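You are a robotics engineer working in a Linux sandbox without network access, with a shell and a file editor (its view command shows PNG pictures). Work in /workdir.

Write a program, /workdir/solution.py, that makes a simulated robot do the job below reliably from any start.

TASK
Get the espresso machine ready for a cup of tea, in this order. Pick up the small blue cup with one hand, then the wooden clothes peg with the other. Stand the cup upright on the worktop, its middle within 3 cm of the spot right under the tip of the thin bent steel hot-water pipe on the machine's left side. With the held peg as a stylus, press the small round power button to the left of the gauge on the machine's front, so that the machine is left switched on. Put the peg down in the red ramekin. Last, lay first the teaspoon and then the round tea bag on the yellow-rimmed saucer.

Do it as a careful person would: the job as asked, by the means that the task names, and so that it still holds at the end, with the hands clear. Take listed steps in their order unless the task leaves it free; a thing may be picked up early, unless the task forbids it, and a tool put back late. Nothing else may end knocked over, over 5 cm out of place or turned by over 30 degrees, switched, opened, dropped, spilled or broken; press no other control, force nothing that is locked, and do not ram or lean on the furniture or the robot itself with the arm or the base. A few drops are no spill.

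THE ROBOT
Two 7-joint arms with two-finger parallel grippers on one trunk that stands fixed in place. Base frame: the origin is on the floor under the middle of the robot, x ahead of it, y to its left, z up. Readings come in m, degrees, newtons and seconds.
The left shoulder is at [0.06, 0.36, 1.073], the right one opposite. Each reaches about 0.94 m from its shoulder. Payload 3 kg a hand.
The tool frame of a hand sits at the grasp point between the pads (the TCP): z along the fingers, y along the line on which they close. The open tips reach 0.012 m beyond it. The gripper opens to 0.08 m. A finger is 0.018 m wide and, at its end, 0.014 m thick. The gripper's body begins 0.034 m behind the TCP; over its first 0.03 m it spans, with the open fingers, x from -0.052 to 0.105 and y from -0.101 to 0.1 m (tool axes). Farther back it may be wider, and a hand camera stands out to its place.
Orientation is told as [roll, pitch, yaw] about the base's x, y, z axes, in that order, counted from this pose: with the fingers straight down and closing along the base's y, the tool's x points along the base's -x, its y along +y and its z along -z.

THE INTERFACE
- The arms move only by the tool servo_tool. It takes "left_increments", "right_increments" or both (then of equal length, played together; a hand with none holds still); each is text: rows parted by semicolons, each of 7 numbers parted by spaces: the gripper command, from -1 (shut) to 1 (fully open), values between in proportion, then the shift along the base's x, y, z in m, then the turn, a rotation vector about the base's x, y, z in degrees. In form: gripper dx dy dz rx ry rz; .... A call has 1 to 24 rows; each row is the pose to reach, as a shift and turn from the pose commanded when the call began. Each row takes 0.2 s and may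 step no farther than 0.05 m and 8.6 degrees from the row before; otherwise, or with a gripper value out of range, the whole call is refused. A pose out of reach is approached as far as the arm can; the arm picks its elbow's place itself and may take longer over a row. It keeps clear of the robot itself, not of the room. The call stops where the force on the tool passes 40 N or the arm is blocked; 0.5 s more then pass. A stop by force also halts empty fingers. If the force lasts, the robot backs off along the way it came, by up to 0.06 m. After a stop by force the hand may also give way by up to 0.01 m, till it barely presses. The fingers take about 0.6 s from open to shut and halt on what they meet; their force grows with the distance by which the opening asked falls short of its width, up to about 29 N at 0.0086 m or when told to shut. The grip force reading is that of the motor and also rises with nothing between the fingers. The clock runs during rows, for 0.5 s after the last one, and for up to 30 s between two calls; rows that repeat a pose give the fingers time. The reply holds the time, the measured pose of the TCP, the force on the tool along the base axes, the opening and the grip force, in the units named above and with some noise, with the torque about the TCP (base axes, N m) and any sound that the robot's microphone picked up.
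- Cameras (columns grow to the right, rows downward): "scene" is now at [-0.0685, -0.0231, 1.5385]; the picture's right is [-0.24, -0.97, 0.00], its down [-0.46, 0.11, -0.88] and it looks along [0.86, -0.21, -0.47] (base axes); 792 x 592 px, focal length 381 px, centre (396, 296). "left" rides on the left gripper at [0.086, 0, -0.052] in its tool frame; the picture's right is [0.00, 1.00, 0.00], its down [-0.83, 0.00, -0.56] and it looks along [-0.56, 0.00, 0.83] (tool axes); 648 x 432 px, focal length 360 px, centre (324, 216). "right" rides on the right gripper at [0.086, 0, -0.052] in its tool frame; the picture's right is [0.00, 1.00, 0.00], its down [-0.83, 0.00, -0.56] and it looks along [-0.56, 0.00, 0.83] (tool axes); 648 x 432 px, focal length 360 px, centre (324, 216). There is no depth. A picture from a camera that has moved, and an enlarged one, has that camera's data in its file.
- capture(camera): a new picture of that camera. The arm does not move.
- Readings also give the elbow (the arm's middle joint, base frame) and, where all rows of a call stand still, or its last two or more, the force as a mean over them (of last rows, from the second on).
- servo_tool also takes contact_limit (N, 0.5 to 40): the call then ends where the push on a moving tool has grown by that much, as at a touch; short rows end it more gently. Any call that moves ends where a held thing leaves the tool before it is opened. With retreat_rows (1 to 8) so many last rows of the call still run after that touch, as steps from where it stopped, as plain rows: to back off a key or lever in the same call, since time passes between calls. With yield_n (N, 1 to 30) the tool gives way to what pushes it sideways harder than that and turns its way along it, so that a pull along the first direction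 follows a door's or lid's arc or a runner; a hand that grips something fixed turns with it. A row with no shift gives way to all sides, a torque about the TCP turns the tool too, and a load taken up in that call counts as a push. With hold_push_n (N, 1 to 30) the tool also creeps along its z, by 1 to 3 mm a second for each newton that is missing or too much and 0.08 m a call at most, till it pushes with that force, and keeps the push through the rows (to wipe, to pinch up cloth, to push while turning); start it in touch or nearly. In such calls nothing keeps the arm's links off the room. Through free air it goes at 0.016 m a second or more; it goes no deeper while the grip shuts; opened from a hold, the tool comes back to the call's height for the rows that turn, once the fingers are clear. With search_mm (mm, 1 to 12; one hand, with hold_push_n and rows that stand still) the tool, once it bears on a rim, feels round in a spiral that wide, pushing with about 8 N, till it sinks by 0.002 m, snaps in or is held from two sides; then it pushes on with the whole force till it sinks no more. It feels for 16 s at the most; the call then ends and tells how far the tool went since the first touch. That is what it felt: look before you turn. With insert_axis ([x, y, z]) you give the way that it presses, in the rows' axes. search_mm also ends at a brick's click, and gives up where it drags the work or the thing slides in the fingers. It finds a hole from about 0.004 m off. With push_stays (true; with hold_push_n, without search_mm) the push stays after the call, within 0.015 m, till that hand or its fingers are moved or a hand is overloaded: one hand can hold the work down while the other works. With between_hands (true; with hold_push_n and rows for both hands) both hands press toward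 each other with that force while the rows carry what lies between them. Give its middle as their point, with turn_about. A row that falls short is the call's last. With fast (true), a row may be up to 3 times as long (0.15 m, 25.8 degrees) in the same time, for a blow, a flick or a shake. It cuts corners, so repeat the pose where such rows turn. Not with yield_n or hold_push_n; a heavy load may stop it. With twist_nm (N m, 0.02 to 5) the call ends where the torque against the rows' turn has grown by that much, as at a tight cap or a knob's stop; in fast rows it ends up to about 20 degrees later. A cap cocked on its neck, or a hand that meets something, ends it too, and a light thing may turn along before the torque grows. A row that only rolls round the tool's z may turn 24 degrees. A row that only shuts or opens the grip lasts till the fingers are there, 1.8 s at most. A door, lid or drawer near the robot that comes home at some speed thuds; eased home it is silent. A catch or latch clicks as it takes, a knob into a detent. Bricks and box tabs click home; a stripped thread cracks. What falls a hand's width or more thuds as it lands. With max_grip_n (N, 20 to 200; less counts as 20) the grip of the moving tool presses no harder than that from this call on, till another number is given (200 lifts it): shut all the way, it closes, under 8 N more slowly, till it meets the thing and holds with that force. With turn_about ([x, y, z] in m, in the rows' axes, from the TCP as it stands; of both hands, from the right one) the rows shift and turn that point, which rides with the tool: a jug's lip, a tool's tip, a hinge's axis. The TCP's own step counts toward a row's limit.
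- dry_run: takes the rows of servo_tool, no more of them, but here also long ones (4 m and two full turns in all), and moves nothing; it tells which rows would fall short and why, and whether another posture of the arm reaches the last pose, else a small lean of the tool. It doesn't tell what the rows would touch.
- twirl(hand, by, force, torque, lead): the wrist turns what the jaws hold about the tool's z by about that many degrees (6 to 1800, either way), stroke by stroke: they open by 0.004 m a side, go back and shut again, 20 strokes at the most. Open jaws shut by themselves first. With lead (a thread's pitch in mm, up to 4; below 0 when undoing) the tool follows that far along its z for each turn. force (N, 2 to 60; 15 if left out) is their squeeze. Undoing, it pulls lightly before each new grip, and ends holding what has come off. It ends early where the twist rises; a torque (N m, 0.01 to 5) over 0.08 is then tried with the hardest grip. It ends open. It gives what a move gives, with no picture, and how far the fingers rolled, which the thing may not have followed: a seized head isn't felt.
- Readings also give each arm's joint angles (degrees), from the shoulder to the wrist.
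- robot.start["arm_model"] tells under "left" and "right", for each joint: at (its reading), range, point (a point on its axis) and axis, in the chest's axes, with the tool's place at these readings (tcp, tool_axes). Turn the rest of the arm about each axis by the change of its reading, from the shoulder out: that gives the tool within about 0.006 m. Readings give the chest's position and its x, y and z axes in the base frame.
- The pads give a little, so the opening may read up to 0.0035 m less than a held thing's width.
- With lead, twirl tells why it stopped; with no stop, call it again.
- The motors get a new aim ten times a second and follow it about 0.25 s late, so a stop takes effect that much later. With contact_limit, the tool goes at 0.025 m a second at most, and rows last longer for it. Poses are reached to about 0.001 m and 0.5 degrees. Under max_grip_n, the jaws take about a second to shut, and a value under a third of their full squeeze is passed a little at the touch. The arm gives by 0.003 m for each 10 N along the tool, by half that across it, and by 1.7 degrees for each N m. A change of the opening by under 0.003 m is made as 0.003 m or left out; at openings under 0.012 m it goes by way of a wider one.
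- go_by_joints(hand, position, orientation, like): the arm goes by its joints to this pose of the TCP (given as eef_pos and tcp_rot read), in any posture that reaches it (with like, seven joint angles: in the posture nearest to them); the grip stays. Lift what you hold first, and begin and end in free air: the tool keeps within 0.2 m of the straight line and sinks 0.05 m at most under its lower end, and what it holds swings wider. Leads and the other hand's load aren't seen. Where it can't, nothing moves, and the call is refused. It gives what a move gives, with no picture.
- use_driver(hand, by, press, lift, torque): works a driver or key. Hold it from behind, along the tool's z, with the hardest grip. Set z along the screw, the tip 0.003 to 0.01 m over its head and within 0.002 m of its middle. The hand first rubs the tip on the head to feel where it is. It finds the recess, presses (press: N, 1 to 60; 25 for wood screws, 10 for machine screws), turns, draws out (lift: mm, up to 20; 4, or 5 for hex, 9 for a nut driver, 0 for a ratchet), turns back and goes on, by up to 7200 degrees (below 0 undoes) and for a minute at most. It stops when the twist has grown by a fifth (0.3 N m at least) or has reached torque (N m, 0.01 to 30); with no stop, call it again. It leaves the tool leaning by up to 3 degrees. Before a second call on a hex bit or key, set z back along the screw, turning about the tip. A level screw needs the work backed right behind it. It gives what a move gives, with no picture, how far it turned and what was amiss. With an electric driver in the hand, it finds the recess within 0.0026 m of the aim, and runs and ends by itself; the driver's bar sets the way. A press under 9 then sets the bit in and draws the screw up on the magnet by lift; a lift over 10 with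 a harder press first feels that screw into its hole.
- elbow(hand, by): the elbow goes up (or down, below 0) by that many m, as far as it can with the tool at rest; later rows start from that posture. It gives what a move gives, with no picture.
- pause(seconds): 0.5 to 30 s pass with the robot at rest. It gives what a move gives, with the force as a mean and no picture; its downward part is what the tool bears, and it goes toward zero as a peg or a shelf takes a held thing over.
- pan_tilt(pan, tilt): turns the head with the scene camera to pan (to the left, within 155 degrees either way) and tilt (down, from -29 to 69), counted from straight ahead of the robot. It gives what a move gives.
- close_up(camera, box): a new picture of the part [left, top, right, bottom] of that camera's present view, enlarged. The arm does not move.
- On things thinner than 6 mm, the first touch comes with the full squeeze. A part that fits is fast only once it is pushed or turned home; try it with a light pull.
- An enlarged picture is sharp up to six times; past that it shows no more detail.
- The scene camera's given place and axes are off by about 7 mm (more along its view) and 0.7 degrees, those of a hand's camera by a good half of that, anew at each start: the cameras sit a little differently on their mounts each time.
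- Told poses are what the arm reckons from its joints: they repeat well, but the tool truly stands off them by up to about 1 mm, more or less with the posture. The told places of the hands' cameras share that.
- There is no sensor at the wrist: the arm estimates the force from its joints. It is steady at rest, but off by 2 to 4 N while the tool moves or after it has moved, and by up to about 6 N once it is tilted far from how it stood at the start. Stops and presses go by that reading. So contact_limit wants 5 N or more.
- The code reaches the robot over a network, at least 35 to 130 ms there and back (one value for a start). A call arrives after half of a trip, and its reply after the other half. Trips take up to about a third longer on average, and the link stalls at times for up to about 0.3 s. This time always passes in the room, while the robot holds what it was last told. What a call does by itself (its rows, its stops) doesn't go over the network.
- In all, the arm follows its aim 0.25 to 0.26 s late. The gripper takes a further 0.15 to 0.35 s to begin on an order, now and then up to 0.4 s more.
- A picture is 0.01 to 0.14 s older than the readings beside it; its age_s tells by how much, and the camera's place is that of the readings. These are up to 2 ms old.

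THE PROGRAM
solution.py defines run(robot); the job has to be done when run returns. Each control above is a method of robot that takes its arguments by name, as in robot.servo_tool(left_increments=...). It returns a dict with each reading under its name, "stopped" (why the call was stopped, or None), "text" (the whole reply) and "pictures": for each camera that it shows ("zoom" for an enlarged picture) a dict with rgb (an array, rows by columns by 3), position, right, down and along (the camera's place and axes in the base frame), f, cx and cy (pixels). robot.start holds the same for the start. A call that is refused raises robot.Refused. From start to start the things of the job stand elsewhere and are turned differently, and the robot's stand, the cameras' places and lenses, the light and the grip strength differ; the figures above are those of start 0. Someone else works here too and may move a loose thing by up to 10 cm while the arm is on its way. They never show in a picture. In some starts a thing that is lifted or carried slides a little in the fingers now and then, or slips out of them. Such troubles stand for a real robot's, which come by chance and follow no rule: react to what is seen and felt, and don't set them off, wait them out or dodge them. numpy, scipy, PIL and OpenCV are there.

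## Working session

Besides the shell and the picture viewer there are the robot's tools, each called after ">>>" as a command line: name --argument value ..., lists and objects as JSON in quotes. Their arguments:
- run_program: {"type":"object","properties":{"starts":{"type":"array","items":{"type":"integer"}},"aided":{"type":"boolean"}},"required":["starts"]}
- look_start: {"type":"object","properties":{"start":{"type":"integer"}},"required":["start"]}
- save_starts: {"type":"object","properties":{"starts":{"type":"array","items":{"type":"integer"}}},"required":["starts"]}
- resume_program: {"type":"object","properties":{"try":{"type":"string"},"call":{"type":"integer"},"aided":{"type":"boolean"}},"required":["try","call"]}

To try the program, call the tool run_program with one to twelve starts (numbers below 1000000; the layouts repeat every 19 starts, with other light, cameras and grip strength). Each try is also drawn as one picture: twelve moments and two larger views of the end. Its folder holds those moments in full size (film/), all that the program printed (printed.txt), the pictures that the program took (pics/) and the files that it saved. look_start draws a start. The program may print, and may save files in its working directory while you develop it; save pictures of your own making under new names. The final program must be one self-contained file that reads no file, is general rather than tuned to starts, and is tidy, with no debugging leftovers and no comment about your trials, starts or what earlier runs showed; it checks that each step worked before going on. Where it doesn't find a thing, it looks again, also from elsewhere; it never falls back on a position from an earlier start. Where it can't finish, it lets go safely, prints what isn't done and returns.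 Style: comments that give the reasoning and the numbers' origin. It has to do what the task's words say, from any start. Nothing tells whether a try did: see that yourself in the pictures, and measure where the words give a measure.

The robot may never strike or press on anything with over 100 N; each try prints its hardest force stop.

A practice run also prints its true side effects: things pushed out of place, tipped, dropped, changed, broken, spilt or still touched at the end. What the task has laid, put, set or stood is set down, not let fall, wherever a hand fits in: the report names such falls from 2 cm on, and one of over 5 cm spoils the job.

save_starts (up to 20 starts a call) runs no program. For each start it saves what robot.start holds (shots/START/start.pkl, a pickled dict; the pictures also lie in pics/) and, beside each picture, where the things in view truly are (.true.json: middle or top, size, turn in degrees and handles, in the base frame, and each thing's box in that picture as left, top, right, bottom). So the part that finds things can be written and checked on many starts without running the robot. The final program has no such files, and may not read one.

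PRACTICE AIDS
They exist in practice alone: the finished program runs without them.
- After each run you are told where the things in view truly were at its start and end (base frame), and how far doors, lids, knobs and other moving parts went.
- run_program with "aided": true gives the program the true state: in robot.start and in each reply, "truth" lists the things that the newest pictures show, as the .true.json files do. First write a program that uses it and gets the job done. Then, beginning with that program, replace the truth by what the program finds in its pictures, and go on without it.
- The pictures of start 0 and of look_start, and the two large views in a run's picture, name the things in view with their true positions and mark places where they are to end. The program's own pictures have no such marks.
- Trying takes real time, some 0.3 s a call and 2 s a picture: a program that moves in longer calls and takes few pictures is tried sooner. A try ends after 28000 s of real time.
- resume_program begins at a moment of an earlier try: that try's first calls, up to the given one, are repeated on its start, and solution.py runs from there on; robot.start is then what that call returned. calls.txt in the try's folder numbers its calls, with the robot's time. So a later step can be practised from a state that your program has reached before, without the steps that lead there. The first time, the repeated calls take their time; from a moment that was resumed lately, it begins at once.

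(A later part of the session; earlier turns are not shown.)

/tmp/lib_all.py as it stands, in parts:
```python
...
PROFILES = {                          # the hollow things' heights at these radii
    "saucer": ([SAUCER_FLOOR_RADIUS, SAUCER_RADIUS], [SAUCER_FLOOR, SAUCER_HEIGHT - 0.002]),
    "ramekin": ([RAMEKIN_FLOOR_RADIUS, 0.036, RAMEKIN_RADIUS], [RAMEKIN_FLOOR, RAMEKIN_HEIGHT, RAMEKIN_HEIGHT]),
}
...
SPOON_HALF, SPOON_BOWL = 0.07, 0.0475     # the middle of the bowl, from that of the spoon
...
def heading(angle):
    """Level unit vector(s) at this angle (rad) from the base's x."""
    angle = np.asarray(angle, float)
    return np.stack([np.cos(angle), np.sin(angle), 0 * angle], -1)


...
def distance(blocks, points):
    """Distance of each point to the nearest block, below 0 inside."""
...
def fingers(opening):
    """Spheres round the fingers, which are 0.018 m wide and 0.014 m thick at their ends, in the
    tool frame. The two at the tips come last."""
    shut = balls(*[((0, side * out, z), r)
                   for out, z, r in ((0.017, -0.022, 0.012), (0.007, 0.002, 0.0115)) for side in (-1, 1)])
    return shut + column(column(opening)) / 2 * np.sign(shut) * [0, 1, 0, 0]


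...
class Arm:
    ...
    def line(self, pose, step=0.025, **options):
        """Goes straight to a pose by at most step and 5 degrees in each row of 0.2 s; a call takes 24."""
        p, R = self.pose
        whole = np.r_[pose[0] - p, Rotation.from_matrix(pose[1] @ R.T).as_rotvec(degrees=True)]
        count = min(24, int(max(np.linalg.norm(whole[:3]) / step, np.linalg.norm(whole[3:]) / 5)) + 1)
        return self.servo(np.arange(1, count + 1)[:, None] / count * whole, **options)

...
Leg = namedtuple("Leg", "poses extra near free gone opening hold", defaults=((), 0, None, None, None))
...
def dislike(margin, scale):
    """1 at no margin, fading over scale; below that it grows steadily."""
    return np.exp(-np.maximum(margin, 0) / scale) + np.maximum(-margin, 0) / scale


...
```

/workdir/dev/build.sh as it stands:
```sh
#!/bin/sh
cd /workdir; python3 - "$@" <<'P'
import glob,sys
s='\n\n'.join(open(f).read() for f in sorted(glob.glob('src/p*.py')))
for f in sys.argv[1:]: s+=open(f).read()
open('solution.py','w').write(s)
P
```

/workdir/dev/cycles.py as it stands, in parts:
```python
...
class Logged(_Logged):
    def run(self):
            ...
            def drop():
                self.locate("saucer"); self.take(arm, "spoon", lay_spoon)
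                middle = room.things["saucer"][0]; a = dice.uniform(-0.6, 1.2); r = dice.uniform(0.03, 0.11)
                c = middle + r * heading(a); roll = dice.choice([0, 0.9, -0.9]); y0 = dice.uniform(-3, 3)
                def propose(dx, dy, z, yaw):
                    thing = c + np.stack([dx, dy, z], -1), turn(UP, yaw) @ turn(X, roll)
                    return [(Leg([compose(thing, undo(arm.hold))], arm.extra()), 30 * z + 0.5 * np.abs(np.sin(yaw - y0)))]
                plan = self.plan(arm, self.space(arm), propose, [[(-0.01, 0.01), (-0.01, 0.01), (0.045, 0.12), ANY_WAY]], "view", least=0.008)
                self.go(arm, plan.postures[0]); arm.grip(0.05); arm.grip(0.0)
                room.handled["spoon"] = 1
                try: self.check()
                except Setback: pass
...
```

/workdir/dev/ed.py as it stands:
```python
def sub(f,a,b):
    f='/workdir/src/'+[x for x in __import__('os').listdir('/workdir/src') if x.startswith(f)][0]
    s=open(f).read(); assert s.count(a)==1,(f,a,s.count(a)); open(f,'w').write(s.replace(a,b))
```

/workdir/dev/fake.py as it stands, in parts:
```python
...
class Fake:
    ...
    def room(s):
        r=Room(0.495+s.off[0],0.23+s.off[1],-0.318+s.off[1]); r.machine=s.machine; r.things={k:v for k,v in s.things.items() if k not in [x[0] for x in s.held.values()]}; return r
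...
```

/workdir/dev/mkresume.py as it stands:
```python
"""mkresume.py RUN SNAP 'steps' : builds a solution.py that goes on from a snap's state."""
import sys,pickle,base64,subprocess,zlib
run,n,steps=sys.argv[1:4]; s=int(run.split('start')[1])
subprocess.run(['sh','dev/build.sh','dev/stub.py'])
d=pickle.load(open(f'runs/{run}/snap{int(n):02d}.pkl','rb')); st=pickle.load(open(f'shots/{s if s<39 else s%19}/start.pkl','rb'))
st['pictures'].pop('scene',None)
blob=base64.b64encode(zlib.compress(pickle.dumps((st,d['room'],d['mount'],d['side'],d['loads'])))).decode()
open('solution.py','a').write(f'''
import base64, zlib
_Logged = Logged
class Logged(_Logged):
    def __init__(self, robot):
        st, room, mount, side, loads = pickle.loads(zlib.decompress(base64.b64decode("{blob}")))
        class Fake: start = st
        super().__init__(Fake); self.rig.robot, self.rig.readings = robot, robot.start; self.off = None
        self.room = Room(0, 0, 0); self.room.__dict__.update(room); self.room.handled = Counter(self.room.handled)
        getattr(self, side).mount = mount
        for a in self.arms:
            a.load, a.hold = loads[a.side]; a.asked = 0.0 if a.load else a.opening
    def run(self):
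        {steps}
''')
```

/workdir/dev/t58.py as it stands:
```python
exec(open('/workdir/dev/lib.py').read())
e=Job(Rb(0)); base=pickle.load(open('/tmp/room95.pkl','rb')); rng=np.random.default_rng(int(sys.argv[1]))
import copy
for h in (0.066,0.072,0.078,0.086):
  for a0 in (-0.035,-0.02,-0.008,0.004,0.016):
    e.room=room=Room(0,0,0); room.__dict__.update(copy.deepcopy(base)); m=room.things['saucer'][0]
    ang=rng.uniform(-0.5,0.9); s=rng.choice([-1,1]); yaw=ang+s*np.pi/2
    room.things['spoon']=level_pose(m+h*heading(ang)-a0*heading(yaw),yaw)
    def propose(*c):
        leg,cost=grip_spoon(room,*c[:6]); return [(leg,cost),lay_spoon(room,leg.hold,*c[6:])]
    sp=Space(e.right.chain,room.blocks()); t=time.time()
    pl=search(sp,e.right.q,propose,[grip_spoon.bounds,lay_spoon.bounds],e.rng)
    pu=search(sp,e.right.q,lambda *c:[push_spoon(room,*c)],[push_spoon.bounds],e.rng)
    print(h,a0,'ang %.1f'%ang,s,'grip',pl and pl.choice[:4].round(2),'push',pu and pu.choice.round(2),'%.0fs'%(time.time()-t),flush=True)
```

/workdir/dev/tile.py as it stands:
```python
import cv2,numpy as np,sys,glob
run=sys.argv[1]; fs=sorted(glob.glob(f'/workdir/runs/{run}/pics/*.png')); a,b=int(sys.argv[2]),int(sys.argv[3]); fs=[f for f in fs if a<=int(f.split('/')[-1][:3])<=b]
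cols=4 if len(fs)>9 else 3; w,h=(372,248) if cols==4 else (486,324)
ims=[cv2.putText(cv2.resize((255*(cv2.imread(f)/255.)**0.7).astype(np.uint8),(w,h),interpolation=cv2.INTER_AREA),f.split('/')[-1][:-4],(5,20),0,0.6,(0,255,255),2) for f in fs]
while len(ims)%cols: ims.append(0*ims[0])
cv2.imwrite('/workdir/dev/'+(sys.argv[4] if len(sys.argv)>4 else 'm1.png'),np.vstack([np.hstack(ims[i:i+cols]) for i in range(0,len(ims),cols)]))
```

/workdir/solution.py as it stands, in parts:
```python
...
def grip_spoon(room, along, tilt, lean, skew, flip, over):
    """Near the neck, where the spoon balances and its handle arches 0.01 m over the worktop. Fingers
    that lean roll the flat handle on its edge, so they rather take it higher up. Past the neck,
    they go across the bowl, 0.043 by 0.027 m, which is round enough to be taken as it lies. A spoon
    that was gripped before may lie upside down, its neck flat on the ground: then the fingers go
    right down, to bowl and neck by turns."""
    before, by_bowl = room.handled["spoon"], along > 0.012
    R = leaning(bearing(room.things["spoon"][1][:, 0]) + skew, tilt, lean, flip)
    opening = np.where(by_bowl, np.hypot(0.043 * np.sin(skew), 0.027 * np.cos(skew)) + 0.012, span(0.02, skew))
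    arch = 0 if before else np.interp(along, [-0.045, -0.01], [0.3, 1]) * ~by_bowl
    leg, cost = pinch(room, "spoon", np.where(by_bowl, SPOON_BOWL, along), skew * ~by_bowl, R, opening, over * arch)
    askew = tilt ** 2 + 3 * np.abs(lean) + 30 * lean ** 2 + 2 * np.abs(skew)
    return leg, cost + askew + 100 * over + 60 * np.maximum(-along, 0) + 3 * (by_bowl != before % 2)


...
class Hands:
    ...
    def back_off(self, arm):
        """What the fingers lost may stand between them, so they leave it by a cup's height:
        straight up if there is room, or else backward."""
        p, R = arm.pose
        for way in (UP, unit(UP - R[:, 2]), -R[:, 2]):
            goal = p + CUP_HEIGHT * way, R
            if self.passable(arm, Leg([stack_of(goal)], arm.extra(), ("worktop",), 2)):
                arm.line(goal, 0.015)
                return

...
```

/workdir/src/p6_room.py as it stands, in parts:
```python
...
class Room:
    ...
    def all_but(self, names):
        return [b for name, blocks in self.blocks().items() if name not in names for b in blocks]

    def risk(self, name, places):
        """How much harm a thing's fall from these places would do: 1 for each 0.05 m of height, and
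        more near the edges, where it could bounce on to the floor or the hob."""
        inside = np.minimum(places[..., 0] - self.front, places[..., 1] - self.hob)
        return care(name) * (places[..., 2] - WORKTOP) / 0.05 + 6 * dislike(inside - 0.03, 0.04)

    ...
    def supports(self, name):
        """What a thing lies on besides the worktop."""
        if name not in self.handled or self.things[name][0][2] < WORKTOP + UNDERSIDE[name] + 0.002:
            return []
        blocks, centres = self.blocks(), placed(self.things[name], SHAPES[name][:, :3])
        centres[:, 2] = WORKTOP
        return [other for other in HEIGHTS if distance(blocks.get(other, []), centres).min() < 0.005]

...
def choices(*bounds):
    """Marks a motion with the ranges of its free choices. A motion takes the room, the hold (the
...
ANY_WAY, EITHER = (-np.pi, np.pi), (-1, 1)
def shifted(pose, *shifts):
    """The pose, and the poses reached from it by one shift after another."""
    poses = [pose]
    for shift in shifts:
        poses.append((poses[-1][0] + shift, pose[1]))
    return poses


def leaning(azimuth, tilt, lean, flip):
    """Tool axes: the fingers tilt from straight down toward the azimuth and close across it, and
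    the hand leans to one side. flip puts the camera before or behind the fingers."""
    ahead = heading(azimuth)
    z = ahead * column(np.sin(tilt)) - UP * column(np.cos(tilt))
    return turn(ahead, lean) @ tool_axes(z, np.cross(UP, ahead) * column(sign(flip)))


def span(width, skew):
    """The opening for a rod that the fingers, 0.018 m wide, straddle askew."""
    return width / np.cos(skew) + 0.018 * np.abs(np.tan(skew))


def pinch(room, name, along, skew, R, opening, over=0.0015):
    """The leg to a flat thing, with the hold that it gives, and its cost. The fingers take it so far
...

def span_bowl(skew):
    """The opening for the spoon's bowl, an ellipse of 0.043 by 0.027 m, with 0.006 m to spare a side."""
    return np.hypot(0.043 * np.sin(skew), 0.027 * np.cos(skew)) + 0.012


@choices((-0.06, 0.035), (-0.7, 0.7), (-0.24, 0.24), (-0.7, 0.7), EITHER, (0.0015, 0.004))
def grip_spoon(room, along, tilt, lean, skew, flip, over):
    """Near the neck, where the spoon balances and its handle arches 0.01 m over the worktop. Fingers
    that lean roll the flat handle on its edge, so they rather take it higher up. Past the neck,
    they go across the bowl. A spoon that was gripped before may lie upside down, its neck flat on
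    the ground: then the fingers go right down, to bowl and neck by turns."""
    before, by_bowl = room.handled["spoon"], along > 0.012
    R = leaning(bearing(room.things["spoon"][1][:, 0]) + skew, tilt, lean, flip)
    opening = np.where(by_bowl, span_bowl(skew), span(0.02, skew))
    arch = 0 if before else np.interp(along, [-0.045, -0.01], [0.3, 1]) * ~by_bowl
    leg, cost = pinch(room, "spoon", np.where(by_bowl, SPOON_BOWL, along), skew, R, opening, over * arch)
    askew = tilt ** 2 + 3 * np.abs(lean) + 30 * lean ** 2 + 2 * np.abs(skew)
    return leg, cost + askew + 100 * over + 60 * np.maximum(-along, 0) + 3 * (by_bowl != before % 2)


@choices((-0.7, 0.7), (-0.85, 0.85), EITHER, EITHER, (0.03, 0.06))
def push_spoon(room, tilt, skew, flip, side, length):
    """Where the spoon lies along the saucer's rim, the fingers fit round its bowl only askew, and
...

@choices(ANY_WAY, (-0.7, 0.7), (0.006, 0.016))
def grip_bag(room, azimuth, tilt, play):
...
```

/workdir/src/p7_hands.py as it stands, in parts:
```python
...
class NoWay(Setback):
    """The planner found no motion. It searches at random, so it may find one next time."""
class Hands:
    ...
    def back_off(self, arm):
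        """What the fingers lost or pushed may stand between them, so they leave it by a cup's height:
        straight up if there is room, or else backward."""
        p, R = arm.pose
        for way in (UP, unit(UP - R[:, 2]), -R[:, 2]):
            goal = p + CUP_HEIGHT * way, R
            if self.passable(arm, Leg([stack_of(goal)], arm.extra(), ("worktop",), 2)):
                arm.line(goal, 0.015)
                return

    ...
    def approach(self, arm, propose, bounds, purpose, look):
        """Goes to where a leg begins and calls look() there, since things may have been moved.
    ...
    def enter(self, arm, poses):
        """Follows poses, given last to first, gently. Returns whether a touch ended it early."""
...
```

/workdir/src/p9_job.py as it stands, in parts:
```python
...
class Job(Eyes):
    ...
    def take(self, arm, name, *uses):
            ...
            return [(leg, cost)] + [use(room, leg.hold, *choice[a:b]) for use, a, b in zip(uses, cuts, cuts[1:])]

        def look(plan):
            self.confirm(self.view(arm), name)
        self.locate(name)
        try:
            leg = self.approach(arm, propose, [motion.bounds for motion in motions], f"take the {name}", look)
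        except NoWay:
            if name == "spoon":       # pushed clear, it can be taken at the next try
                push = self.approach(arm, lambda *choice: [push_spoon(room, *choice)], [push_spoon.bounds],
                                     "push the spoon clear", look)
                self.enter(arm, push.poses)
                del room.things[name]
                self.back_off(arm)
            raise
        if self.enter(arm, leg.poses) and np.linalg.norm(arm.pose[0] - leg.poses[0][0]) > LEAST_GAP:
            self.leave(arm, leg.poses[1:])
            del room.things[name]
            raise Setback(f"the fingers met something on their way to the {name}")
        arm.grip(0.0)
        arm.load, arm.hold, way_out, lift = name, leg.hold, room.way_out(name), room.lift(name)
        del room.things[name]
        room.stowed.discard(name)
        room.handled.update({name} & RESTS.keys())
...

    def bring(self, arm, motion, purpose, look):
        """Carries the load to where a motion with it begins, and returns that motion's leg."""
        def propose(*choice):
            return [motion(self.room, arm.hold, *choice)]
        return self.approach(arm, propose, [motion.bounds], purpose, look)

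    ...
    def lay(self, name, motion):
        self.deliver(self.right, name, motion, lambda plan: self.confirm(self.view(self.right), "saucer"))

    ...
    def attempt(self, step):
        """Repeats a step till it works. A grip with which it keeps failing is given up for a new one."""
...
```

View /workdir/dev/m1.png

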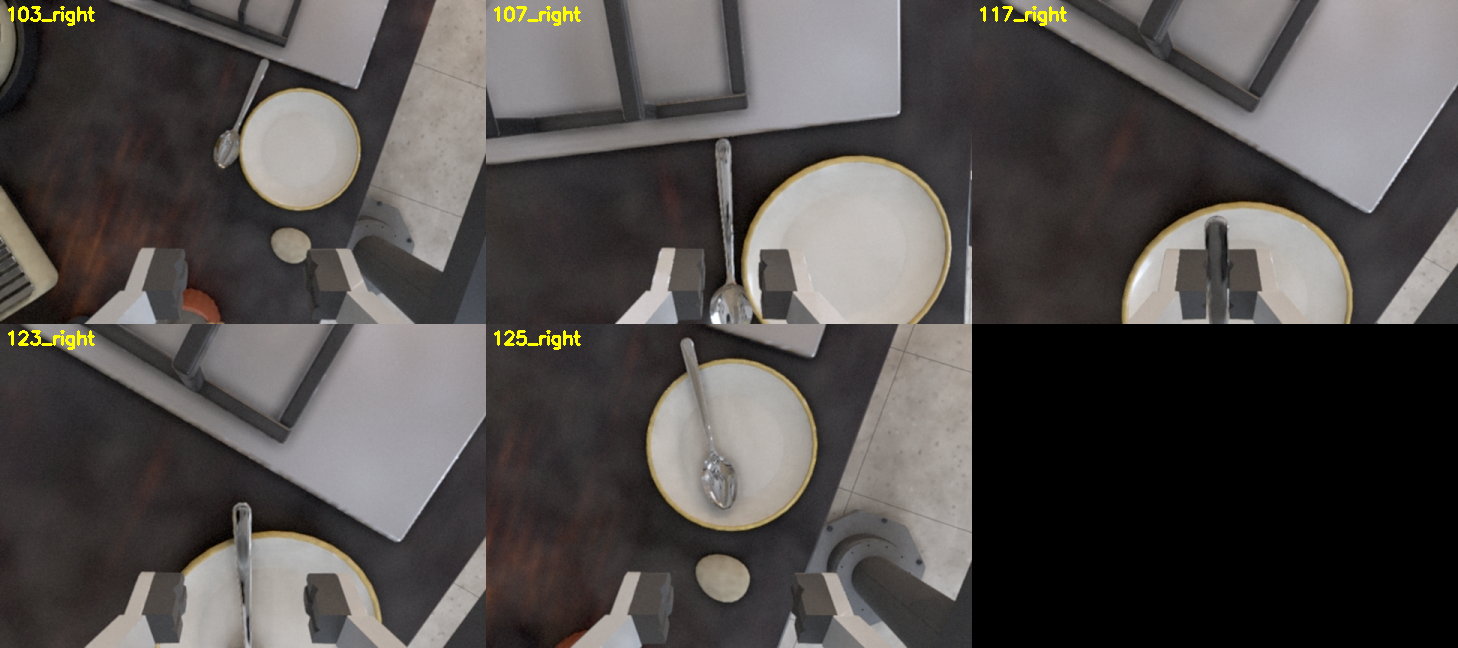

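```bash
cd /workdir; cat > /tmp/e3.py <<'E'
exec(open('/workdir/dev/ed.py').read())
import re
f=[x for x in __import__('glob').glob('/workdir/src/p6*')][0]; s=open(f).read()
a=s.index('@choices((-0.7, 0.7), (-0.85, 0.85)'); b=s.index('@choices(ANY_WAY, (-0.7, 0.7), (0.006, 0.016))')
s=s[:a]+'''@choices(ANY_WAY, (-0.5, 0.5), (0.04, 0.056), ANY_WAY)
def drag_spoon(room, azimuth, tilt, along, way):
    """Where the spoon lies along the saucer's rim, the fingers fit round it only askew, and shutting
    them would swing it into the saucer. So the shut fingertips bear on its bowl and draw that to
    where there is room. The handle trails behind; 0.06 m is enough to free the neck."""
    none = 0 * tilt
    touch, _ = pinch(room, "spoon", along, none, leaning(azimuth, tilt, none, none), 0.0)
    p, R = touch.poses[0]
    end = p + 0.06 * heading(way)
    crowded = 6 * dislike(distance(room.all_but(["worktop", "spoon"]), end) - 0.03, 0.03)
    leg = Leg([(end, R), *touch.poses], fingers(0.0), touch.near, 2, opening=0.0)
    return leg, crowded + room.risk("spoon", end) + 2 * tilt ** 2 + 100 * np.abs(along - SPOON_BOWL)


'''+s[b:]
a=s.index('def span_bowl'); b=s.index('@choices((-0.06, 0.035)')
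s=s[:a]+s[b:]
s=s.replace('np.where(by_bowl, span_bowl(skew), span(0.02, skew))','np.where(by_bowl, np.hypot(0.043 * np.sin(skew), 0.027 * np.cos(skew)) + 0.012, span(0.02, skew))')
s=s.replace('''    they go across the bowl. A spoon that was gripped before may lie upside down, its neck flat on
    the ground: then the fingers go right down, to bowl and neck by turns."""''','''    they go across the bowl, 0.043 by 0.027 m. A spoon that was gripped before may lie upside down,
    its neck flat on the ground: then the fingers go right down, to bowl and neck by turns."""''')
open(f,'w').write(s)
sub('p9','''            if name == "spoon":       # pushed clear, it can be taken at the next try
                push = self.approach(arm, lambda *choice: [push_spoon(room, *choice)], [push_spoon.bounds],
                                     "push the spoon clear", look)
                self.enter(arm, push.poses)
                del room.things[name]
                self.back_off(arm)
            raise
''','''            if name == "spoon":
                self.free_spoon(arm, look)
            raise
''')
sub('p9','''    def bring(self''','''    def free_spoon(self, arm, look):
        """Draws the spoon out of a tight place for the next try, with a push that the force reading
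        can still tell from none."""
        leg = self.approach(arm, lambda *choice: [drag_spoon(self.room, *choice)], [drag_spoon.bounds],
                            "draw the spoon clear", look)
        self.enter(arm, leg.poses[1:])
        arm.line(shifted(arm.pose, leg.poses[0][0] - leg.poses[1][0])[1], 0.005, hold_push_n=6)
        del self.room.things["spoon"]
        self.back_off(arm)

    def bring(self''')
sub('p7','''"""What the fingers lost or pushed may stand between them, so they leave it by a cup's height:''','''"""What the fingers lost may stand between them, so they leave it by a cup's height:''')
E
python /tmp/e3.py; sed -i 's/push_spoon/drag_spoon/g' dev/t58.py; cat > /tmp/steps.txt <<'E'
real = self.plan; once = [1]
        def plan(arm, space, propose, bounds, purpose, **o):
            if purpose == "take the spoon" and once: once.pop(); raise NoWay("forced")
            return real(arm, space, propose, bounds, purpose, **o)
        self.plan = plan
        self.attempt(lambda: self.lay("spoon", lay_spoon)); self.attempt(self.let_go)
E
python dev/mkresume.py 022_start95 1 "$(cat /tmp/steps.txt)"; (python dev/t58.py 0 > /tmp/a.txt 2>&1 & python dev/t58.py 1 > /tmp/b.txt 2>&1; wait); grep -h "grip None" /tmp/a.txt /tmp/b.txt; grep -c "push None" /tmp/a.txt /tmp/b.txt; tail -3 /tmp/a.txt
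```

```text
0.066 -0.02 ang -0.4 -1 grip None push None 6s
0.066 -0.008 ang -0.5 -1 grip None push None 6s
0.066 0.004 ang 0.8 1 grip None push [ 1.4  -0.31  0.06  0.63] 4s
0.072 -0.008 ang -0.5 1 grip None push [ 0.18 -0.16  0.05  0.54] 4s
0.078 -0.035 ang -0.3 -1 grip None push None 6s
0.078 -0.008 ang -0.1 -1 grip None push [ 1.83 -0.15  0.05  0.52] 4s
0.066 -0.02 ang -0.3 1 grip None push [0.51 0.   0.05 0.66] 4s
0.066 -0.008 ang 0.8 -1 grip None push [ 0.1  -0.23  0.05  0.54] 4s
0.066 0.004 ang 0.1 -1 grip None push None 6s
0.072 -0.008 ang 0.3 1 grip None push [ 0.92 -0.07  0.05  0.71] 4s
0.078 -0.008 ang -0.2 1 grip None push [ 0.4  -0.04  0.05  0.64] 4s
/tmp/a.txt:4
/tmp/b.txt:4
0.086 -0.008 ang 0.9 -1 grip [ 0.02 -0.39  0.01  0.1 ] push [ 0.5  -0.04  0.05  0.68] 2s
0.086 0.004 ang 0.9 -1 grip [-0.05 -0.06 -0.    0.02] push [ 0.38 -0.04  0.05  0.65] 2s
0.086 0.016 ang 0.4 1 grip [-0.04  0.13  0.   -0.04] push [ 0.77 -0.05  0.05  0.72] 2s
```

>>> resume_program --try "022_start95" --call 77 --aided true

```text
start 95: the program ran to its end; ended at 232 s after 30 calls; force stops 0; side effects: none; picture: runs/026_start95/film.png
truly, at the start (base frame, m): espresso cup middle [0.646, -0.104, 0.949], turned 0.0 degrees; dolly peg middle [0.619, 0.163, 0.926], turned 130.0 degrees; hot water spout spot top [0.777, 0.066, 0.92], turned 0.0 degrees; espresso power button middle [0.824, -0.02, 1.203], slid to -0.0 (shut 0.0, open 0.003); ramekin middle [0.646, 0.009, 0.943], turned -2.0 degrees; teaspoon middle [0.725, -0.223, 0.927], turned 96.0 degrees; saucer middle [0.59, -0.23, 0.929], turned 0.0 degrees; tea bag middle [0.56, -0.12, 0.925]; fridge door middle [0.511, 0.574, 1.486], turned to 0.0 degrees (shut 0.0, open 100.0)
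truly, at the end (base frame, m): espresso cup middle [0.776, 0.068, 0.949], turned -4.0 degrees; dolly peg middle [0.638, -0.002, 0.959], turned 146.0 degrees; ramekin middle [0.646, 0.009, 0.943], turned -2.0 degrees; teaspoon middle [0.585, -0.256, 0.94], turned 39.0 degrees; saucer middle [0.59, -0.23, 0.929], turned 0.0 degrees; tea bag middle [0.56, -0.12, 0.925]; fridge door middle [0.511, 0.574, 1.486], turned to 0.0 degrees (shut 0.0, open 100.0)
truly, parts that move: espresso power button slides from 0 (shut) to 3 (open) mm: -0 at the start, -0 to -0 on the way, -0 at the end; fridge door turns from 0 (shut) to 100 (open) degrees: 0 at the start, 0 to 0 on the way, 0 at the end; group head clamp slides from 0 (shut) to 9 (open) mm: 0 at the start, 0 to 0 on the way, 0 at the end; hot water dial turns from 0 (shut) to 90 (open) degrees: 0 at the start, 0 to 0 on the way, 0 at the end; cutlery top drawer slides from 0 (shut) to 420 (open) mm: 0 at the start, 0 to 0 on the way, 0 at the end; far hob knob turns from 0 (shut) to 160 (open) degrees: 0 at the start, 0 to 0 on the way, 0 at the end
Setback: forced.
TRUE moved spoon [ 0.666 -0.249  0.927] [0.72, -0.219, 0.927] 0
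cpu 49
```

```bash
cd /workdir; cut -c1-200 runs/026_start95/log.txt | head -40; python dev/tile.py 026_start95 0 999
```

```text
 snap 1 call 0 t 0.0 left ['__init__', '__init__']
 snap 2 call 0 t 0.0 right ['__init__', '__init__']
 snap 3 call 2 t 143.0 right ['locate', 'take']
   resting spoon 0.0 None
   glance ('spoon',) sau 1.00 1mm | ram 0.30 - | ram* 0.29 - | cup* 0.23 - | peg* 0.41 - | tea 0.97 1mm 19.6s
  plan right draw the spoon clear [ 0.399 -0.142  0.052  0.569] gap 0.0064 q [ 28.  39. -14.  82.   9.  68. -11.] 1.1s
 snap 4 call 5 t 168.0 right ['look', 'approach']
   glance () sau 0.63 - | sau* 0.63 - | ram 0.30 - | ram* 0.31 - | cup* 0.20 - | peg* 0.39 - | tea 0.63 - | tea* 0.63 - 1.1s
   stopped 8 stopped in row 2 (right hand): the force on the tool changed by as much as was asked; the commanded pose now lies on the row's line, as far along as t
Setback: forced.
 snap 5 call 12 t 181.8 right ['locate', 'take']
   TRUE moved spoon [ 0.666 -0.249  0.927] [0.72, -0.219, 0.927] 0
   resting spoon 0.0 None
   glance ('spoon',) sau 1.00 1mm | cup* 0.20 - | peg* 0.39 - | tea 1.00 1mm 20.0s
  plan right take the spoon [ 0.035 -0.061 -0.007  0.001  0.056  0.002  2.156 -0.968] gap 0.0233 q [ 28.  33. -13.  92.   5.  56. -74.] 1.4s
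 snap 6 call 16 t 207.8 right ['look', 'approach']
   glance () sau 0.48 - | sau* 0.48 - | cup* 0.21 - | peg* 0.47 - | tea 0.76 - | tea* 0.76 - 1.2s
  took spoon 0.0274
  plan right put the spoon down [ 0.621 -0.476] gap 0.0321 q [ 26.  16. -13. 115.   2.  53. -23.] 0.6s
 snap 7 call 24 t 221.0 right ['approach', 'bring']
   glance ('saucer',) sau 0.81 0mm | peg* 0.44 - | tea 0.79 - | tea* 0.79 - 0.9s
 snap 8 call 29 t 228.0 right ['rests', 'deliver']
   glance ('saucer',) sau 0.84 1mm | ram* 0.15 - | peg* 0.44 - | tea 0.79 - | tea* 0.79 - 0.8s
   resting spoon 0.67 [-0.005 -0.027  0.013]
STEP <lambda> True 228.0
STEP let_go True 232.0
```

View /workdir/dev/m1.png

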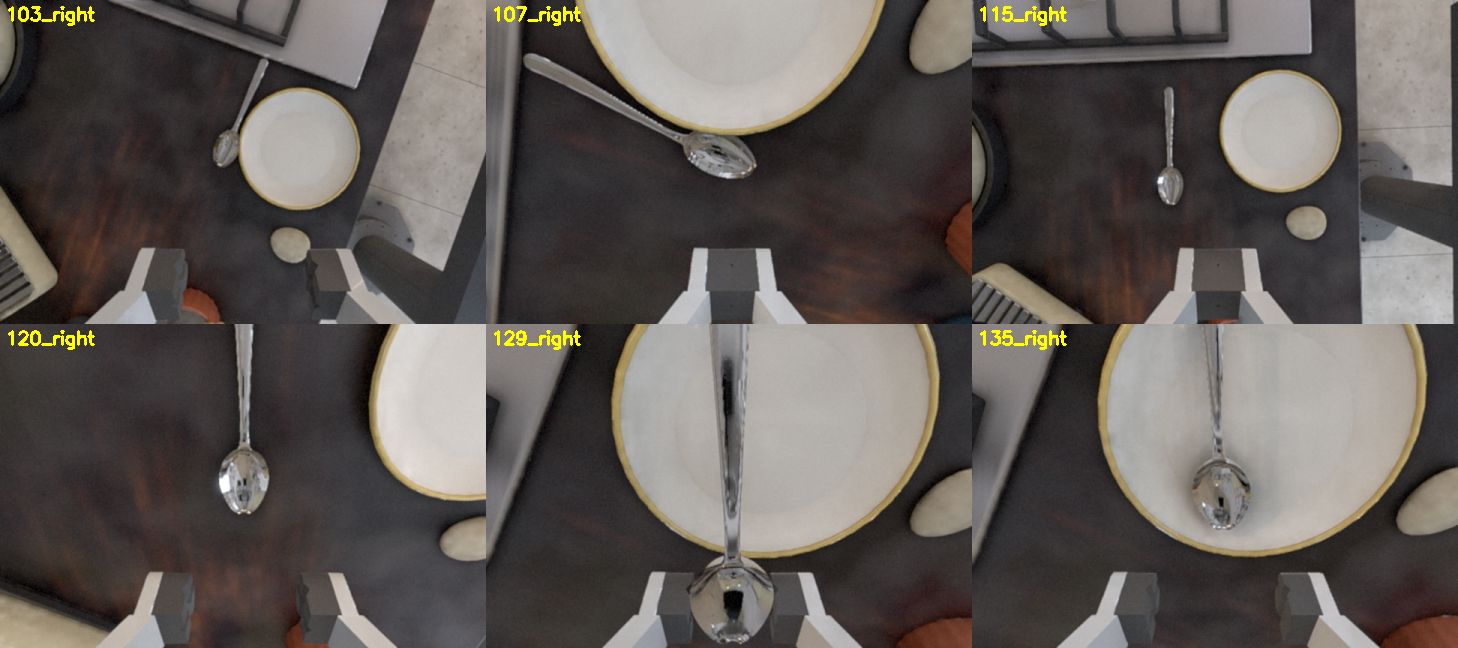

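```bash
cd /workdir; cat > /tmp/e4.py <<'E'
exec(open('/workdir/dev/ed.py').read())
f=[x for x in __import__('glob').glob('/workdir/src/p6*')][0]; s=open(f).read()
a=s.index('@choices(ANY_WAY, (-0.5, 0.5), (0.04, 0.056), ANY_WAY)'); b=s.index('@choices(ANY_WAY, (-0.7, 0.7), (0.006, 0.016))')
s=s[:a]+'''@choices(ANY_WAY, (-0.5, 0.5), (-0.06, 0.056), ANY_WAY)
def drag_spoon(room, azimuth, tilt, along, way):
    """Where the spoon lies along the saucer's rim, the fingers fit round it only askew, and shutting
    them would swing it into the saucer. So the shut fingertips bear on it, rather on its bowl, and
    draw it to where there is room: by 0.06 m, twice what an open finger needs."""
    none = 0 * tilt
    leg, _ = pinch(room, "spoon", along, none, leaning(azimuth, tilt, none, none), 0.0)
    end = shifted(leg.poses[0], 0.06 * heading(way))[1]
    crowded = 6 * dislike(distance(room.all_but(["worktop", "spoon"]), end[0]) - 0.03, 0.03)
    cost = crowded + room.risk("spoon", end[0]) + 2 * tilt ** 2 + 60 * np.abs(along - SPOON_BOWL)
    return leg._replace(poses=[end, *leg.poses]), cost


'''+s[b:]
open(f,'w').write(s)
sub('p9','''            if name == "spoon":
                self.free_spoon''','''            if name == "spoon" and PROFILES.keys().isdisjoint(room.supports(name)):     # a holder would go along
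                self.free_spoon''')
E
python /tmp/e4.py; (python dev/t58.py 0 > /tmp/a.txt 2>&1 & python dev/t58.py 1 > /tmp/b.txt 2>&1; wait); grep -h "grip None" /tmp/a.txt /tmp/b.txt; grep -c "push None" /tmp/a.txt /tmp/b.txt; tail -3 /tmp/a.txt
sed -e 's/r = dice.uniform(0.03, 0.11)/r = dice.uniform(0.066, 0.085)/; s/roll = dice.choice(\[0, 0.9, -0.9\]); y0 = dice.uniform(-3, 3)/roll = dice.choice([0, 0, 0.9]); y0 = a + np.pi \/ 2 + dice.normal(0, 0.15)/; s/30 \* z + 0.5 \*/30 * z + 5 */; s/a = dice.uniform(-0.6, 1.2)/a = dice.uniform(-0.3, 0.9)/' dev/cycles.py > dev/cycles2.py; diff dev/cycles.py dev/cycles2.py | grep '^>' ; sh dev/build.sh dev/stub.py dev/cycles2.py
```

```text
0.066 -0.02 ang -0.4 -1 grip None push None 6s
0.066 -0.008 ang -0.5 -1 grip None push [ 0.19 -0.24 -0.06  0.48] 5s
0.066 0.004 ang 0.8 1 grip None push [ 1.46 -0.27  0.06  0.64] 4s
0.072 -0.008 ang -0.5 1 grip None push [ 0.72 -0.03  0.05  0.58] 4s
0.078 -0.035 ang -0.3 -1 grip None push [ 1.61 -0.1   0.01  0.52] 4s
0.078 -0.008 ang -0.1 -1 grip None push [ 1.27 -0.26  0.05  0.59] 4s
0.066 -0.02 ang -0.3 1 grip None push [ 0.52 -0.02  0.05  0.72] 4s
0.066 -0.008 ang 0.8 -1 grip None push [ 0.13 -0.17  0.05  0.46] 4s
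0.066 0.004 ang 0.1 -1 grip None push [ 0.87 -0.09 -0.05  0.84] 4s
0.072 -0.008 ang 0.3 1 grip None push [ 1.26 -0.04  0.05  0.75] 4s
0.078 -0.008 ang -0.2 1 grip None push [ 0.9  -0.07  0.05  0.64] 4s
/tmp/a.txt:1
/tmp/b.txt:0
0.086 -0.008 ang 0.9 -1 grip [ 0.04 -0.5  -0.    0.09] push [ 0.62 -0.01  0.05  0.65] 2s
0.086 0.004 ang 0.9 -1 grip [-0.05 -0.18  0.04 -0.02] push [ 0.66 -0.06  0.05  0.65] 2s
0.086 0.016 ang 0.4 1 grip [-0.05  0.11  0.   -0.04] push [ 0.98 -0.    0.05  0.8 ] 2s
>                 middle = room.things["saucer"][0]; a = dice.uniform(-0.3, 0.9); r = dice.uniform(0.066, 0.085)
>                 c = middle + r * heading(a); roll = dice.choice([0, 0, 0.9]); y0 = a + np.pi / 2 + dice.normal(0, 0.15)
>                     return [(Leg([compose(thing, undo(arm.hold))], arm.extra()), 30 * z + 5 * np.abs(np.sin(yaw - y0)))]
```

>>> run_program --starts '[0,1,8,22,45,52]' --aided true

```text
start 0: the program ran to its end; ended at 369 s after 151 calls; force stops 0; side effects: none; picture: runs/027_start0/film.png
truly, at the start (base frame, m): espresso cup middle [0.646, -0.104, 0.949], turned 0.0 degrees; dolly peg middle [0.619, 0.163, 0.926], turned 130.0 degrees; hot water spout spot top [0.777, 0.066, 0.92], turned 0.0 degrees; espresso power button middle [0.824, -0.02, 1.203], slid to -0.0 (shut 0.0, open 0.003); ramekin middle [0.646, 0.009, 0.943], turned -2.0 degrees; teaspoon middle [0.725, -0.223, 0.927], turned 96.0 degrees; saucer middle [0.59, -0.23, 0.929], turned 0.0 degrees; tea bag middle [0.56, -0.12, 0.925]
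truly, at the end (base frame, m): espresso cup middle [0.646, -0.104, 0.949], turned 0.0 degrees; dolly peg middle [0.619, 0.163, 0.926], turned 130.0 degrees; hot water spout spot top [0.777, 0.066, 0.92], turned 0.0 degrees; espresso power button middle [0.824, -0.02, 1.203], slid to -0.0 (shut 0.0, open 0.003); ramekin middle [0.646, 0.009, 0.943], turned -2.0 degrees; teaspoon middle [0.563, -0.267, 0.939], turned -4.0 degrees; saucer middle [0.587, -0.242, 0.929], turned 7.0 degrees; tea bag middle [0.587, -0.225, 0.933]; fridge door middle [0.511, 0.574, 1.486], turned to 0.0 degrees (shut 0.0, open 100.0)
truly, parts that move: espresso power button slides from 0 (shut) to 3 (open) mm: -0 at the start, -0 to -0 on the way, -0 at the end; fridge door turns from 0 (shut) to 100 (open) degrees: 0 at the start, 0 to 0 on the way, 0 at the end; brew button slides from 0 (shut) to 3 (open) mm: -0 at the start, -0 to -0 on the way, -0 at the end; hot water dial turns from 0 (shut) to 90 (open) degrees: 0 at the start, 0 to 0 on the way, 0 at the end; group head clamp slides from 0 (shut) to 9 (open) mm: 0 at the start, 0 to 0 on the way, 0 at the end; kettle lid turns from 0 (shut) to 82 (open) degrees: -0 at the start, -0 to -0 on the way, -0 at the end; kettle switch turns from 0 (shut) to 14 (open) degrees: 0 at the start, 0 to 0 on the way, 0 at the end; cutlery top drawer slides from 0 (shut) to 420 (open) mm: 0 at the start, 0 to 0 on the way, 0 at the end
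Setback: the fingers missed the spoon.
Setback: the right arm finds no way to take the spoon.
CYCLE done 0 fell (66, 0.927, 16) -> True (23, 0.94, 6) grips 2
CYCLE done 1 fell (66, 0.937, 9) -> True (36, 0.94, 8) grips 1
CYCLE done 2 fell (80, 0.927, 3) -> True (35, 0.939, 6) grips 1
cpu 140

start 1: the program ran to its end; ended at 356 s after 150 calls; force stops 0; side effects: none; picture: runs/027_start1/film.png
truly, at the start (base frame, m): espresso cup middle [0.699, -0.11, 0.949], turned 0.0 degrees; dolly peg middle [0.6, 0.149, 0.926], turned 0.0 degrees; hot water spout spot top [0.777, 0.066, 0.92], turned 0.0 degrees; espresso power button middle [0.824, -0.02, 1.203], slid to -0.0 (shut 0.0, open 0.003); ramekin middle [0.57, 0.02, 0.943], turned 0.0 degrees; teaspoon middle [0.72, -0.24, 0.927], turned 0.0 degrees; saucer middle [0.59, -0.23, 0.929], turned 0.0 degrees; tea bag middle [0.56, -0.12, 0.925]
truly, at the end (base frame, m): espresso cup middle [0.699, -0.11, 0.949], turned 0.0 degrees; dolly peg middle [0.6, 0.149, 0.926], turned 0.0 degrees; hot water spout spot top [0.777, 0.066, 0.92], turned 0.0 degrees; espresso power button middle [0.824, -0.02, 1.203], slid to -0.0 (shut 0.0, open 0.003); ramekin middle [0.57, 0.02, 0.943], turned 0.0 degrees; teaspoon middle [0.626, -0.235, 0.939], turned 127.0 degrees; saucer middle [0.589, -0.23, 0.929], turned 0.0 degrees; tea bag middle [0.575, -0.248, 0.933]; fridge door middle [0.511, 0.574, 1.486], turned to 0.0 degrees (shut 0.0, open 100.0)
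truly, parts that move: espresso power button slides from 0 (shut) to 3 (open) mm: -0 at the start, -0 to -0 on the way, -0 at the end; fridge door turns from 0 (shut) to 100 (open) degrees: 0 at the start, 0 to 0 on the way, 0 at the end; brew button slides from 0 (shut) to 3 (open) mm: -0 at the start, -0 to -0 on the way, -0 at the end; hot water dial turns from 0 (shut) to 90 (open) degrees: 0 at the start, 0 to 0 on the way, 0 at the end; group head clamp slides from 0 (shut) to 9 (open) mm: 0 at the start, 0 to 0 on the way, 0 at the end; kettle lid turns from 0 (shut) to 82 (open) degrees: -0 at the start, -0 to -0 on the way, -0 at the end; kettle switch turns from 0 (shut) to 14 (open) degrees: 0 at the start, 0 to 0 on the way, 0 at the end; cutlery top drawer slides from 0 (shut) to 420 (open) mm: 0 at the start, 0 to 0 on the way, 0 at the end
CYCLE done 0 fell (86, 0.927, 13) -> True (33, 0.939, 6) grips 1
Setback: the right arm finds no way to take the spoon.
Setback: the spoon slipped out of the fingers.
CYCLE done 1 fell (75, 0.927, 0) -> True (25, 0.94, 6) grips 2
CYCLE done 2 fell (74, 0.927, 13) -> True (37, 0.939, 7) grips 1
cpu 140

start 8: the program ran to its end; ended at 402 s after 165 calls; force stops 0; side effects: none; picture: runs/027_start8/film.png
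truly, at the start (base frame, m): espresso cup middle [0.665, 0.058, 0.949], turned 0.0 degrees; dolly peg middle [0.648, 0.21, 0.926], turned -121.0 degrees; hot water spout spot top [0.777, 0.166, 0.92], turned 0.0 degrees; espresso power button middle [0.824, 0.08, 1.203], slid to -0.0 (shut 0.0, open 0.003); ramekin middle [0.526, 0.163, 0.943], turned 96.0 degrees; teaspoon middle [0.763, -0.133, 0.927], turned 105.0 degrees; saucer middle [0.553, -0.149, 0.929], turned -82.0 degrees; tea bag middle [0.56, -0.02, 0.925]
truly, at the end (base frame, m): espresso cup middle [0.665, 0.058, 0.949], turned 0.0 degrees; dolly peg middle [0.648, 0.21, 0.926], turned -121.0 degrees; hot water spout spot top [0.777, 0.166, 0.92], turned 0.0 degrees; espresso power button middle [0.824, 0.08, 1.203], slid to -0.0 (shut 0.0, open 0.003); ramekin middle [0.526, 0.163, 0.943], turned 96.0 degrees; teaspoon middle [0.532, -0.165, 0.936], turned 42.0 degrees; saucer middle [0.553, -0.149, 0.929], turned -82.0 degrees; tea bag middle [0.571, -0.176, 0.933]
truly, parts that move: espresso power button slides from 0 (shut) to 3 (open) mm: -0 at the start, -0 to -0 on the way, -0 at the end; brew button slides from 0 (shut) to 3 (open) mm: -0 at the start, -0 to -0 on the way, -0 at the end; hot water dial turns from 0 (shut) to 90 (open) degrees: 0 at the start, 0 to 0 on the way, 0 at the end; group head clamp slides from 0 (shut) to 9 (open) mm: 0 at the start, 0 to 0 on the way, 0 at the end; kettle lid turns from 0 (shut) to 82 (open) degrees: -0 at the start, -0 to -0 on the way, -0 at the end; kettle switch turns from 0 (shut) to 14 (open) degrees: 0 at the start, 0 to 0 on the way, 0 at the end; cutlery top drawer slides from 0 (shut) to 420 (open) mm: 0 at the start, 0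 to 0 on the way, 0 at the end; far hob knob turns from 0 (shut) to 160 (open) degrees: 0 at the start, 0 to 0 on the way, 0 at the end
Setback: the spoon slipped out of the fingers.
Setback: the spoon slipped out of the fingers.
CYCLE done 0 fell (81, 0.927, 5) -> True (24, 0.94, 6) grips 3
Setback: the right arm finds no way to take the spoon.
CYCLE done 1 fell (83, 0.928, 176) -> True (16, 0.938, 166) grips 1
CYCLE done 2 fell (89, 0.928, 176) -> True (27, 0.936, 176) grips 1
cpu 165

start 22: the program ran to its end; ended at 448 s after 182 calls; force stops 0; side effects: none; picture: runs/027_start22/film.png
truly, at the start (base frame, m): espresso cup middle [0.739, 0.068, 0.949], turned 0.0 degrees; dolly peg middle [0.748, 0.182, 0.926], turned 32.0 degrees; hot water spout spot top [0.827, 0.116, 0.92], turned 0.0 degrees; espresso power button middle [0.874, 0.03, 1.203], slid to -0.0 (shut 0.0, open 0.003); ramekin middle [0.581, 0.162, 0.943], turned 104.0 degrees; teaspoon middle [0.826, -0.178, 0.927], turned -126.0 degrees; saucer middle [0.64, -0.18, 0.929], turned 0.0 degrees; tea bag middle [0.61, -0.07, 0.925]; fridge door middle [0.561, 0.624, 1.486], turned to 0.0 degrees (shut 0.0, open 100.0)
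truly, at the end (base frame, m): espresso cup middle [0.739, 0.068, 0.949], turned 0.0 degrees; dolly peg middle [0.748, 0.182, 0.926], turned 32.0 degrees; hot water spout spot top [0.827, 0.116, 0.92], turned 0.0 degrees; ramekin middle [0.581, 0.162, 0.943], turned 104.0 degrees; teaspoon middle [0.661, -0.191, 0.94], turned 139.0 degrees; saucer middle [0.639, -0.184, 0.929], turned 2.0 degrees; tea bag middle [0.622, -0.212, 0.933]
truly, parts that move: espresso power button slides from 0 (shut) to 3 (open) mm: -0 at the start, -0 to -0 on the way, -0 at the end; fridge door turns from 0 (shut) to 100 (open) degrees: 0 at the start, 0 to 0 on the way, 0 at the end; hot water dial turns from 0 (shut) to 90 (open) degrees: 0 at the start, 0 to 0 on the way, 0 at the end; group head clamp slides from 0 (shut) to 9 (open) mm: 0 at the start, 0 to 0 on the way, 0 at the end; kettle lid turns from 0 (shut) to 82 (open) degrees: -0 at the start, -0 to -0 on the way, -0 at the end; brew button slides from 0 (shut) to 3 (open) mm: -0 at the start, -0 to -0 on the way, -0 at the end; kettle switch turns from 0 (shut) to 14 (open) degrees: 0 at the start, 0 to 0 on the way, 0 at the end; cutlery top drawer slides from 0 (shut) to 420 (open) mm: 0 at the start, 0 to 0 on the way, 0 at the end
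Setback: the fingers missed the spoon.
CYCLE done 0 fell (77, 0.927, 18) -> True (24, 0.94, 7) grips 2
Setback: the spoon slipped out of the fingers.
CYCLE done 1 fell (78, 0.927, 13) -> True (40, 0.939, 14) grips 1
Setback: the spoon slipped out of the fingers.
Setback: the spoon slipped out of the fingers.
CYCLE done 2 fell (75, 0.927, 5) -> True (26, 0.94, 17) grips 2
cpu 173

start 45: the program ran to its end; ended at 374 s after 157 calls; force stops 0; side effects: none; picture: runs/027_start45/film.png
truly, at the start (base frame, m): espresso cup middle [0.679, -0.106, 0.949], turned 0.0 degrees; dolly peg middle [0.656, 0.101, 0.926], turned 30.0 degrees; hot water spout spot top [0.777, 0.066, 0.92], turned 0.0 degrees; espresso power button middle [0.824, -0.02, 1.203], slid to -0.0 (shut 0.0, open 0.003); ramekin middle [0.527, 0.104, 0.943], turned -107.0 degrees; teaspoon middle [0.773, -0.248, 0.927], turned 78.0 degrees; saucer middle [0.59, -0.23, 0.929], turned 0.0 degrees; tea bag middle [0.56, -0.12, 0.925]; fridge door middle [0.511, 0.574, 1.486], turned to 0.0 degrees (shut 0.0, open 100.0)
truly, at the end (base frame, m): espresso cup middle [0.679, -0.106, 0.949], turned 0.0 degrees; dolly peg middle [0.656, 0.101, 0.926], turned 30.0 degrees; hot water spout spot top [0.777, 0.066, 0.92], turned 0.0 degrees; espresso power button middle [0.824, -0.02, 1.203], slid to -0.0 (shut 0.0, open 0.003); ramekin middle [0.527, 0.104, 0.943], turned -107.0 degrees; teaspoon middle [0.584, -0.246, 0.938], turned 148.0 degrees; saucer middle [0.588, -0.227, 0.929], turned 4.0 degrees; tea bag middle [0.602, -0.207, 0.933]; fridge door middle [0.511, 0.574, 1.486], turned to 0.0 degrees (shut 0.0, open 100.0)
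truly, parts that move: espresso power button slides from 0 (shut) to 3 (open) mm: -0 at the start, -0 to -0 on the way, -0 at the end; fridge door turns from 0 (shut) to 100 (open) degrees: 0 at the start, 0 to 0 on the way, 0 at the end; brew button slides from 0 (shut) to 3 (open) mm: -0 at the start, -0 to -0 on the way, -0 at the end; hot water dial turns from 0 (shut) to 90 (open) degrees: 0 at the start, 0 to 0 on the way, 0 at the end; group head clamp slides from 0 (shut) to 9 (open) mm: 0 at the start, 0 to 0 on the way, 0 at the end; kettle lid turns from 0 (shut) to 82 (open) degrees: -0 at the start, -0 to -0 on the way, -0 at the end; kettle switch turns from 0 (shut) to 14 (open) degrees: 0 at the start, 0 to 0 on the way, 0 at the end; cutlery top drawer slides from 0 (shut) to 420 (open) mm: 0 at the start, 0 to 0 on the way, 0 at the end
Setback: the right arm finds no way to take the spoon.
CYCLE done 0 fell (73, 0.927, 13) -> True (30, 0.94, 15) grips 1
CYCLE done 1 fell (77, 0.927, 13) -> True (18, 0.94, 15) grips 1
Setback: the spoon slipped out of the fingers.
CYCLE done 2 fell (108, 0.928, 176) -> True (18, 0.938, 175) grips 2
cpu 143

start 52: the program ran to its end; ended at 393 s after 166 calls; force stops 0; side effects: none; picture: runs/027_start52/film.png
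truly, at the start (base frame, m): espresso cup middle [0.71, -0.056, 0.949], turned 0.0 degrees; dolly peg middle [0.724, 0.131, 0.926], turned -47.0 degrees; hot water spout spot top [0.827, 0.116, 0.92], turned 0.0 degrees; espresso power button middle [0.874, 0.03, 1.203], slid to -0.0 (shut 0.0, open 0.003); ramekin middle [0.617, 0.212, 0.943], turned 82.0 degrees; teaspoon middle [0.764, -0.152, 0.927], turned 35.0 degrees; saucer middle [0.597, -0.205, 0.929], turned 9.0 degrees; tea bag middle [0.61, -0.07, 0.925]; fridge door middle [0.561, 0.624, 1.486], turned to 0.0 degrees (shut 0.0, open 100.0)
truly, at the end (base frame, m): espresso cup middle [0.71, -0.056, 0.949], turned 0.0 degrees; dolly peg middle [0.724, 0.131, 0.926], turned -47.0 degrees; hot water spout spot top [0.827, 0.116, 0.92], turned 0.0 degrees; espresso power button middle [0.874, 0.03, 1.203], slid to -0.0 (shut 0.0, open 0.003); ramekin middle [0.617, 0.212, 0.943], turned 82.0 degrees; teaspoon middle [0.577, -0.22, 0.94], turned 65.0 degrees; saucer middle [0.597, -0.205, 0.929], turned 10.0 degrees; tea bag middle [0.619, -0.216, 0.933]
truly, parts that move: espresso power button slides from 0 (shut) to 3 (open) mm: -0 at the start, -0 to -0 on the way, -0 at the end; fridge door turns from 0 (shut) to 100 (open) degrees: 0 at the start, 0 to 0 on the way, 0 at the end; hot water dial turns from 0 (shut) to 90 (open) degrees: 0 at the start, 0 to 0 on the way, 0 at the end; group head clamp slides from 0 (shut) to 9 (open) mm: 0 at the start, 0 to 0 on the way, 0 at the end; kettle lid turns from 0 (shut) to 82 (open) degrees: -0 at the start, -0 to -0 on the way, -0 at the end; brew button slides from 0 (shut) to 3 (open) mm: -0 at the start, -0 to -0 on the way, -0 at the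 end; kettle switch turns from 0 (shut) to 14 (open) degrees: 0 at the start, 0 to 0 on the way, 0 at the end; cutlery top drawer slides from 0 (shut) to 420 (open) mm: 0 at the start, 0 to 0 on the way, 0 at the end
Setback: the fingers missed the spoon.
CYCLE done 0 fell (126, 0.928, 176) -> True (18, 0.938, 174) grips 1
CYCLE done 1 fell (98, 0.927, 18) -> True (25, 0.94, 8) grips 1
Setback: the spoon slipped out of the fingers.
Setback: the spoon slipped out of the fingers.
CYCLE done 2 fell (83, 0.927, 0) -> True (24, 0.94, 14) grips 3
cpu 151
```

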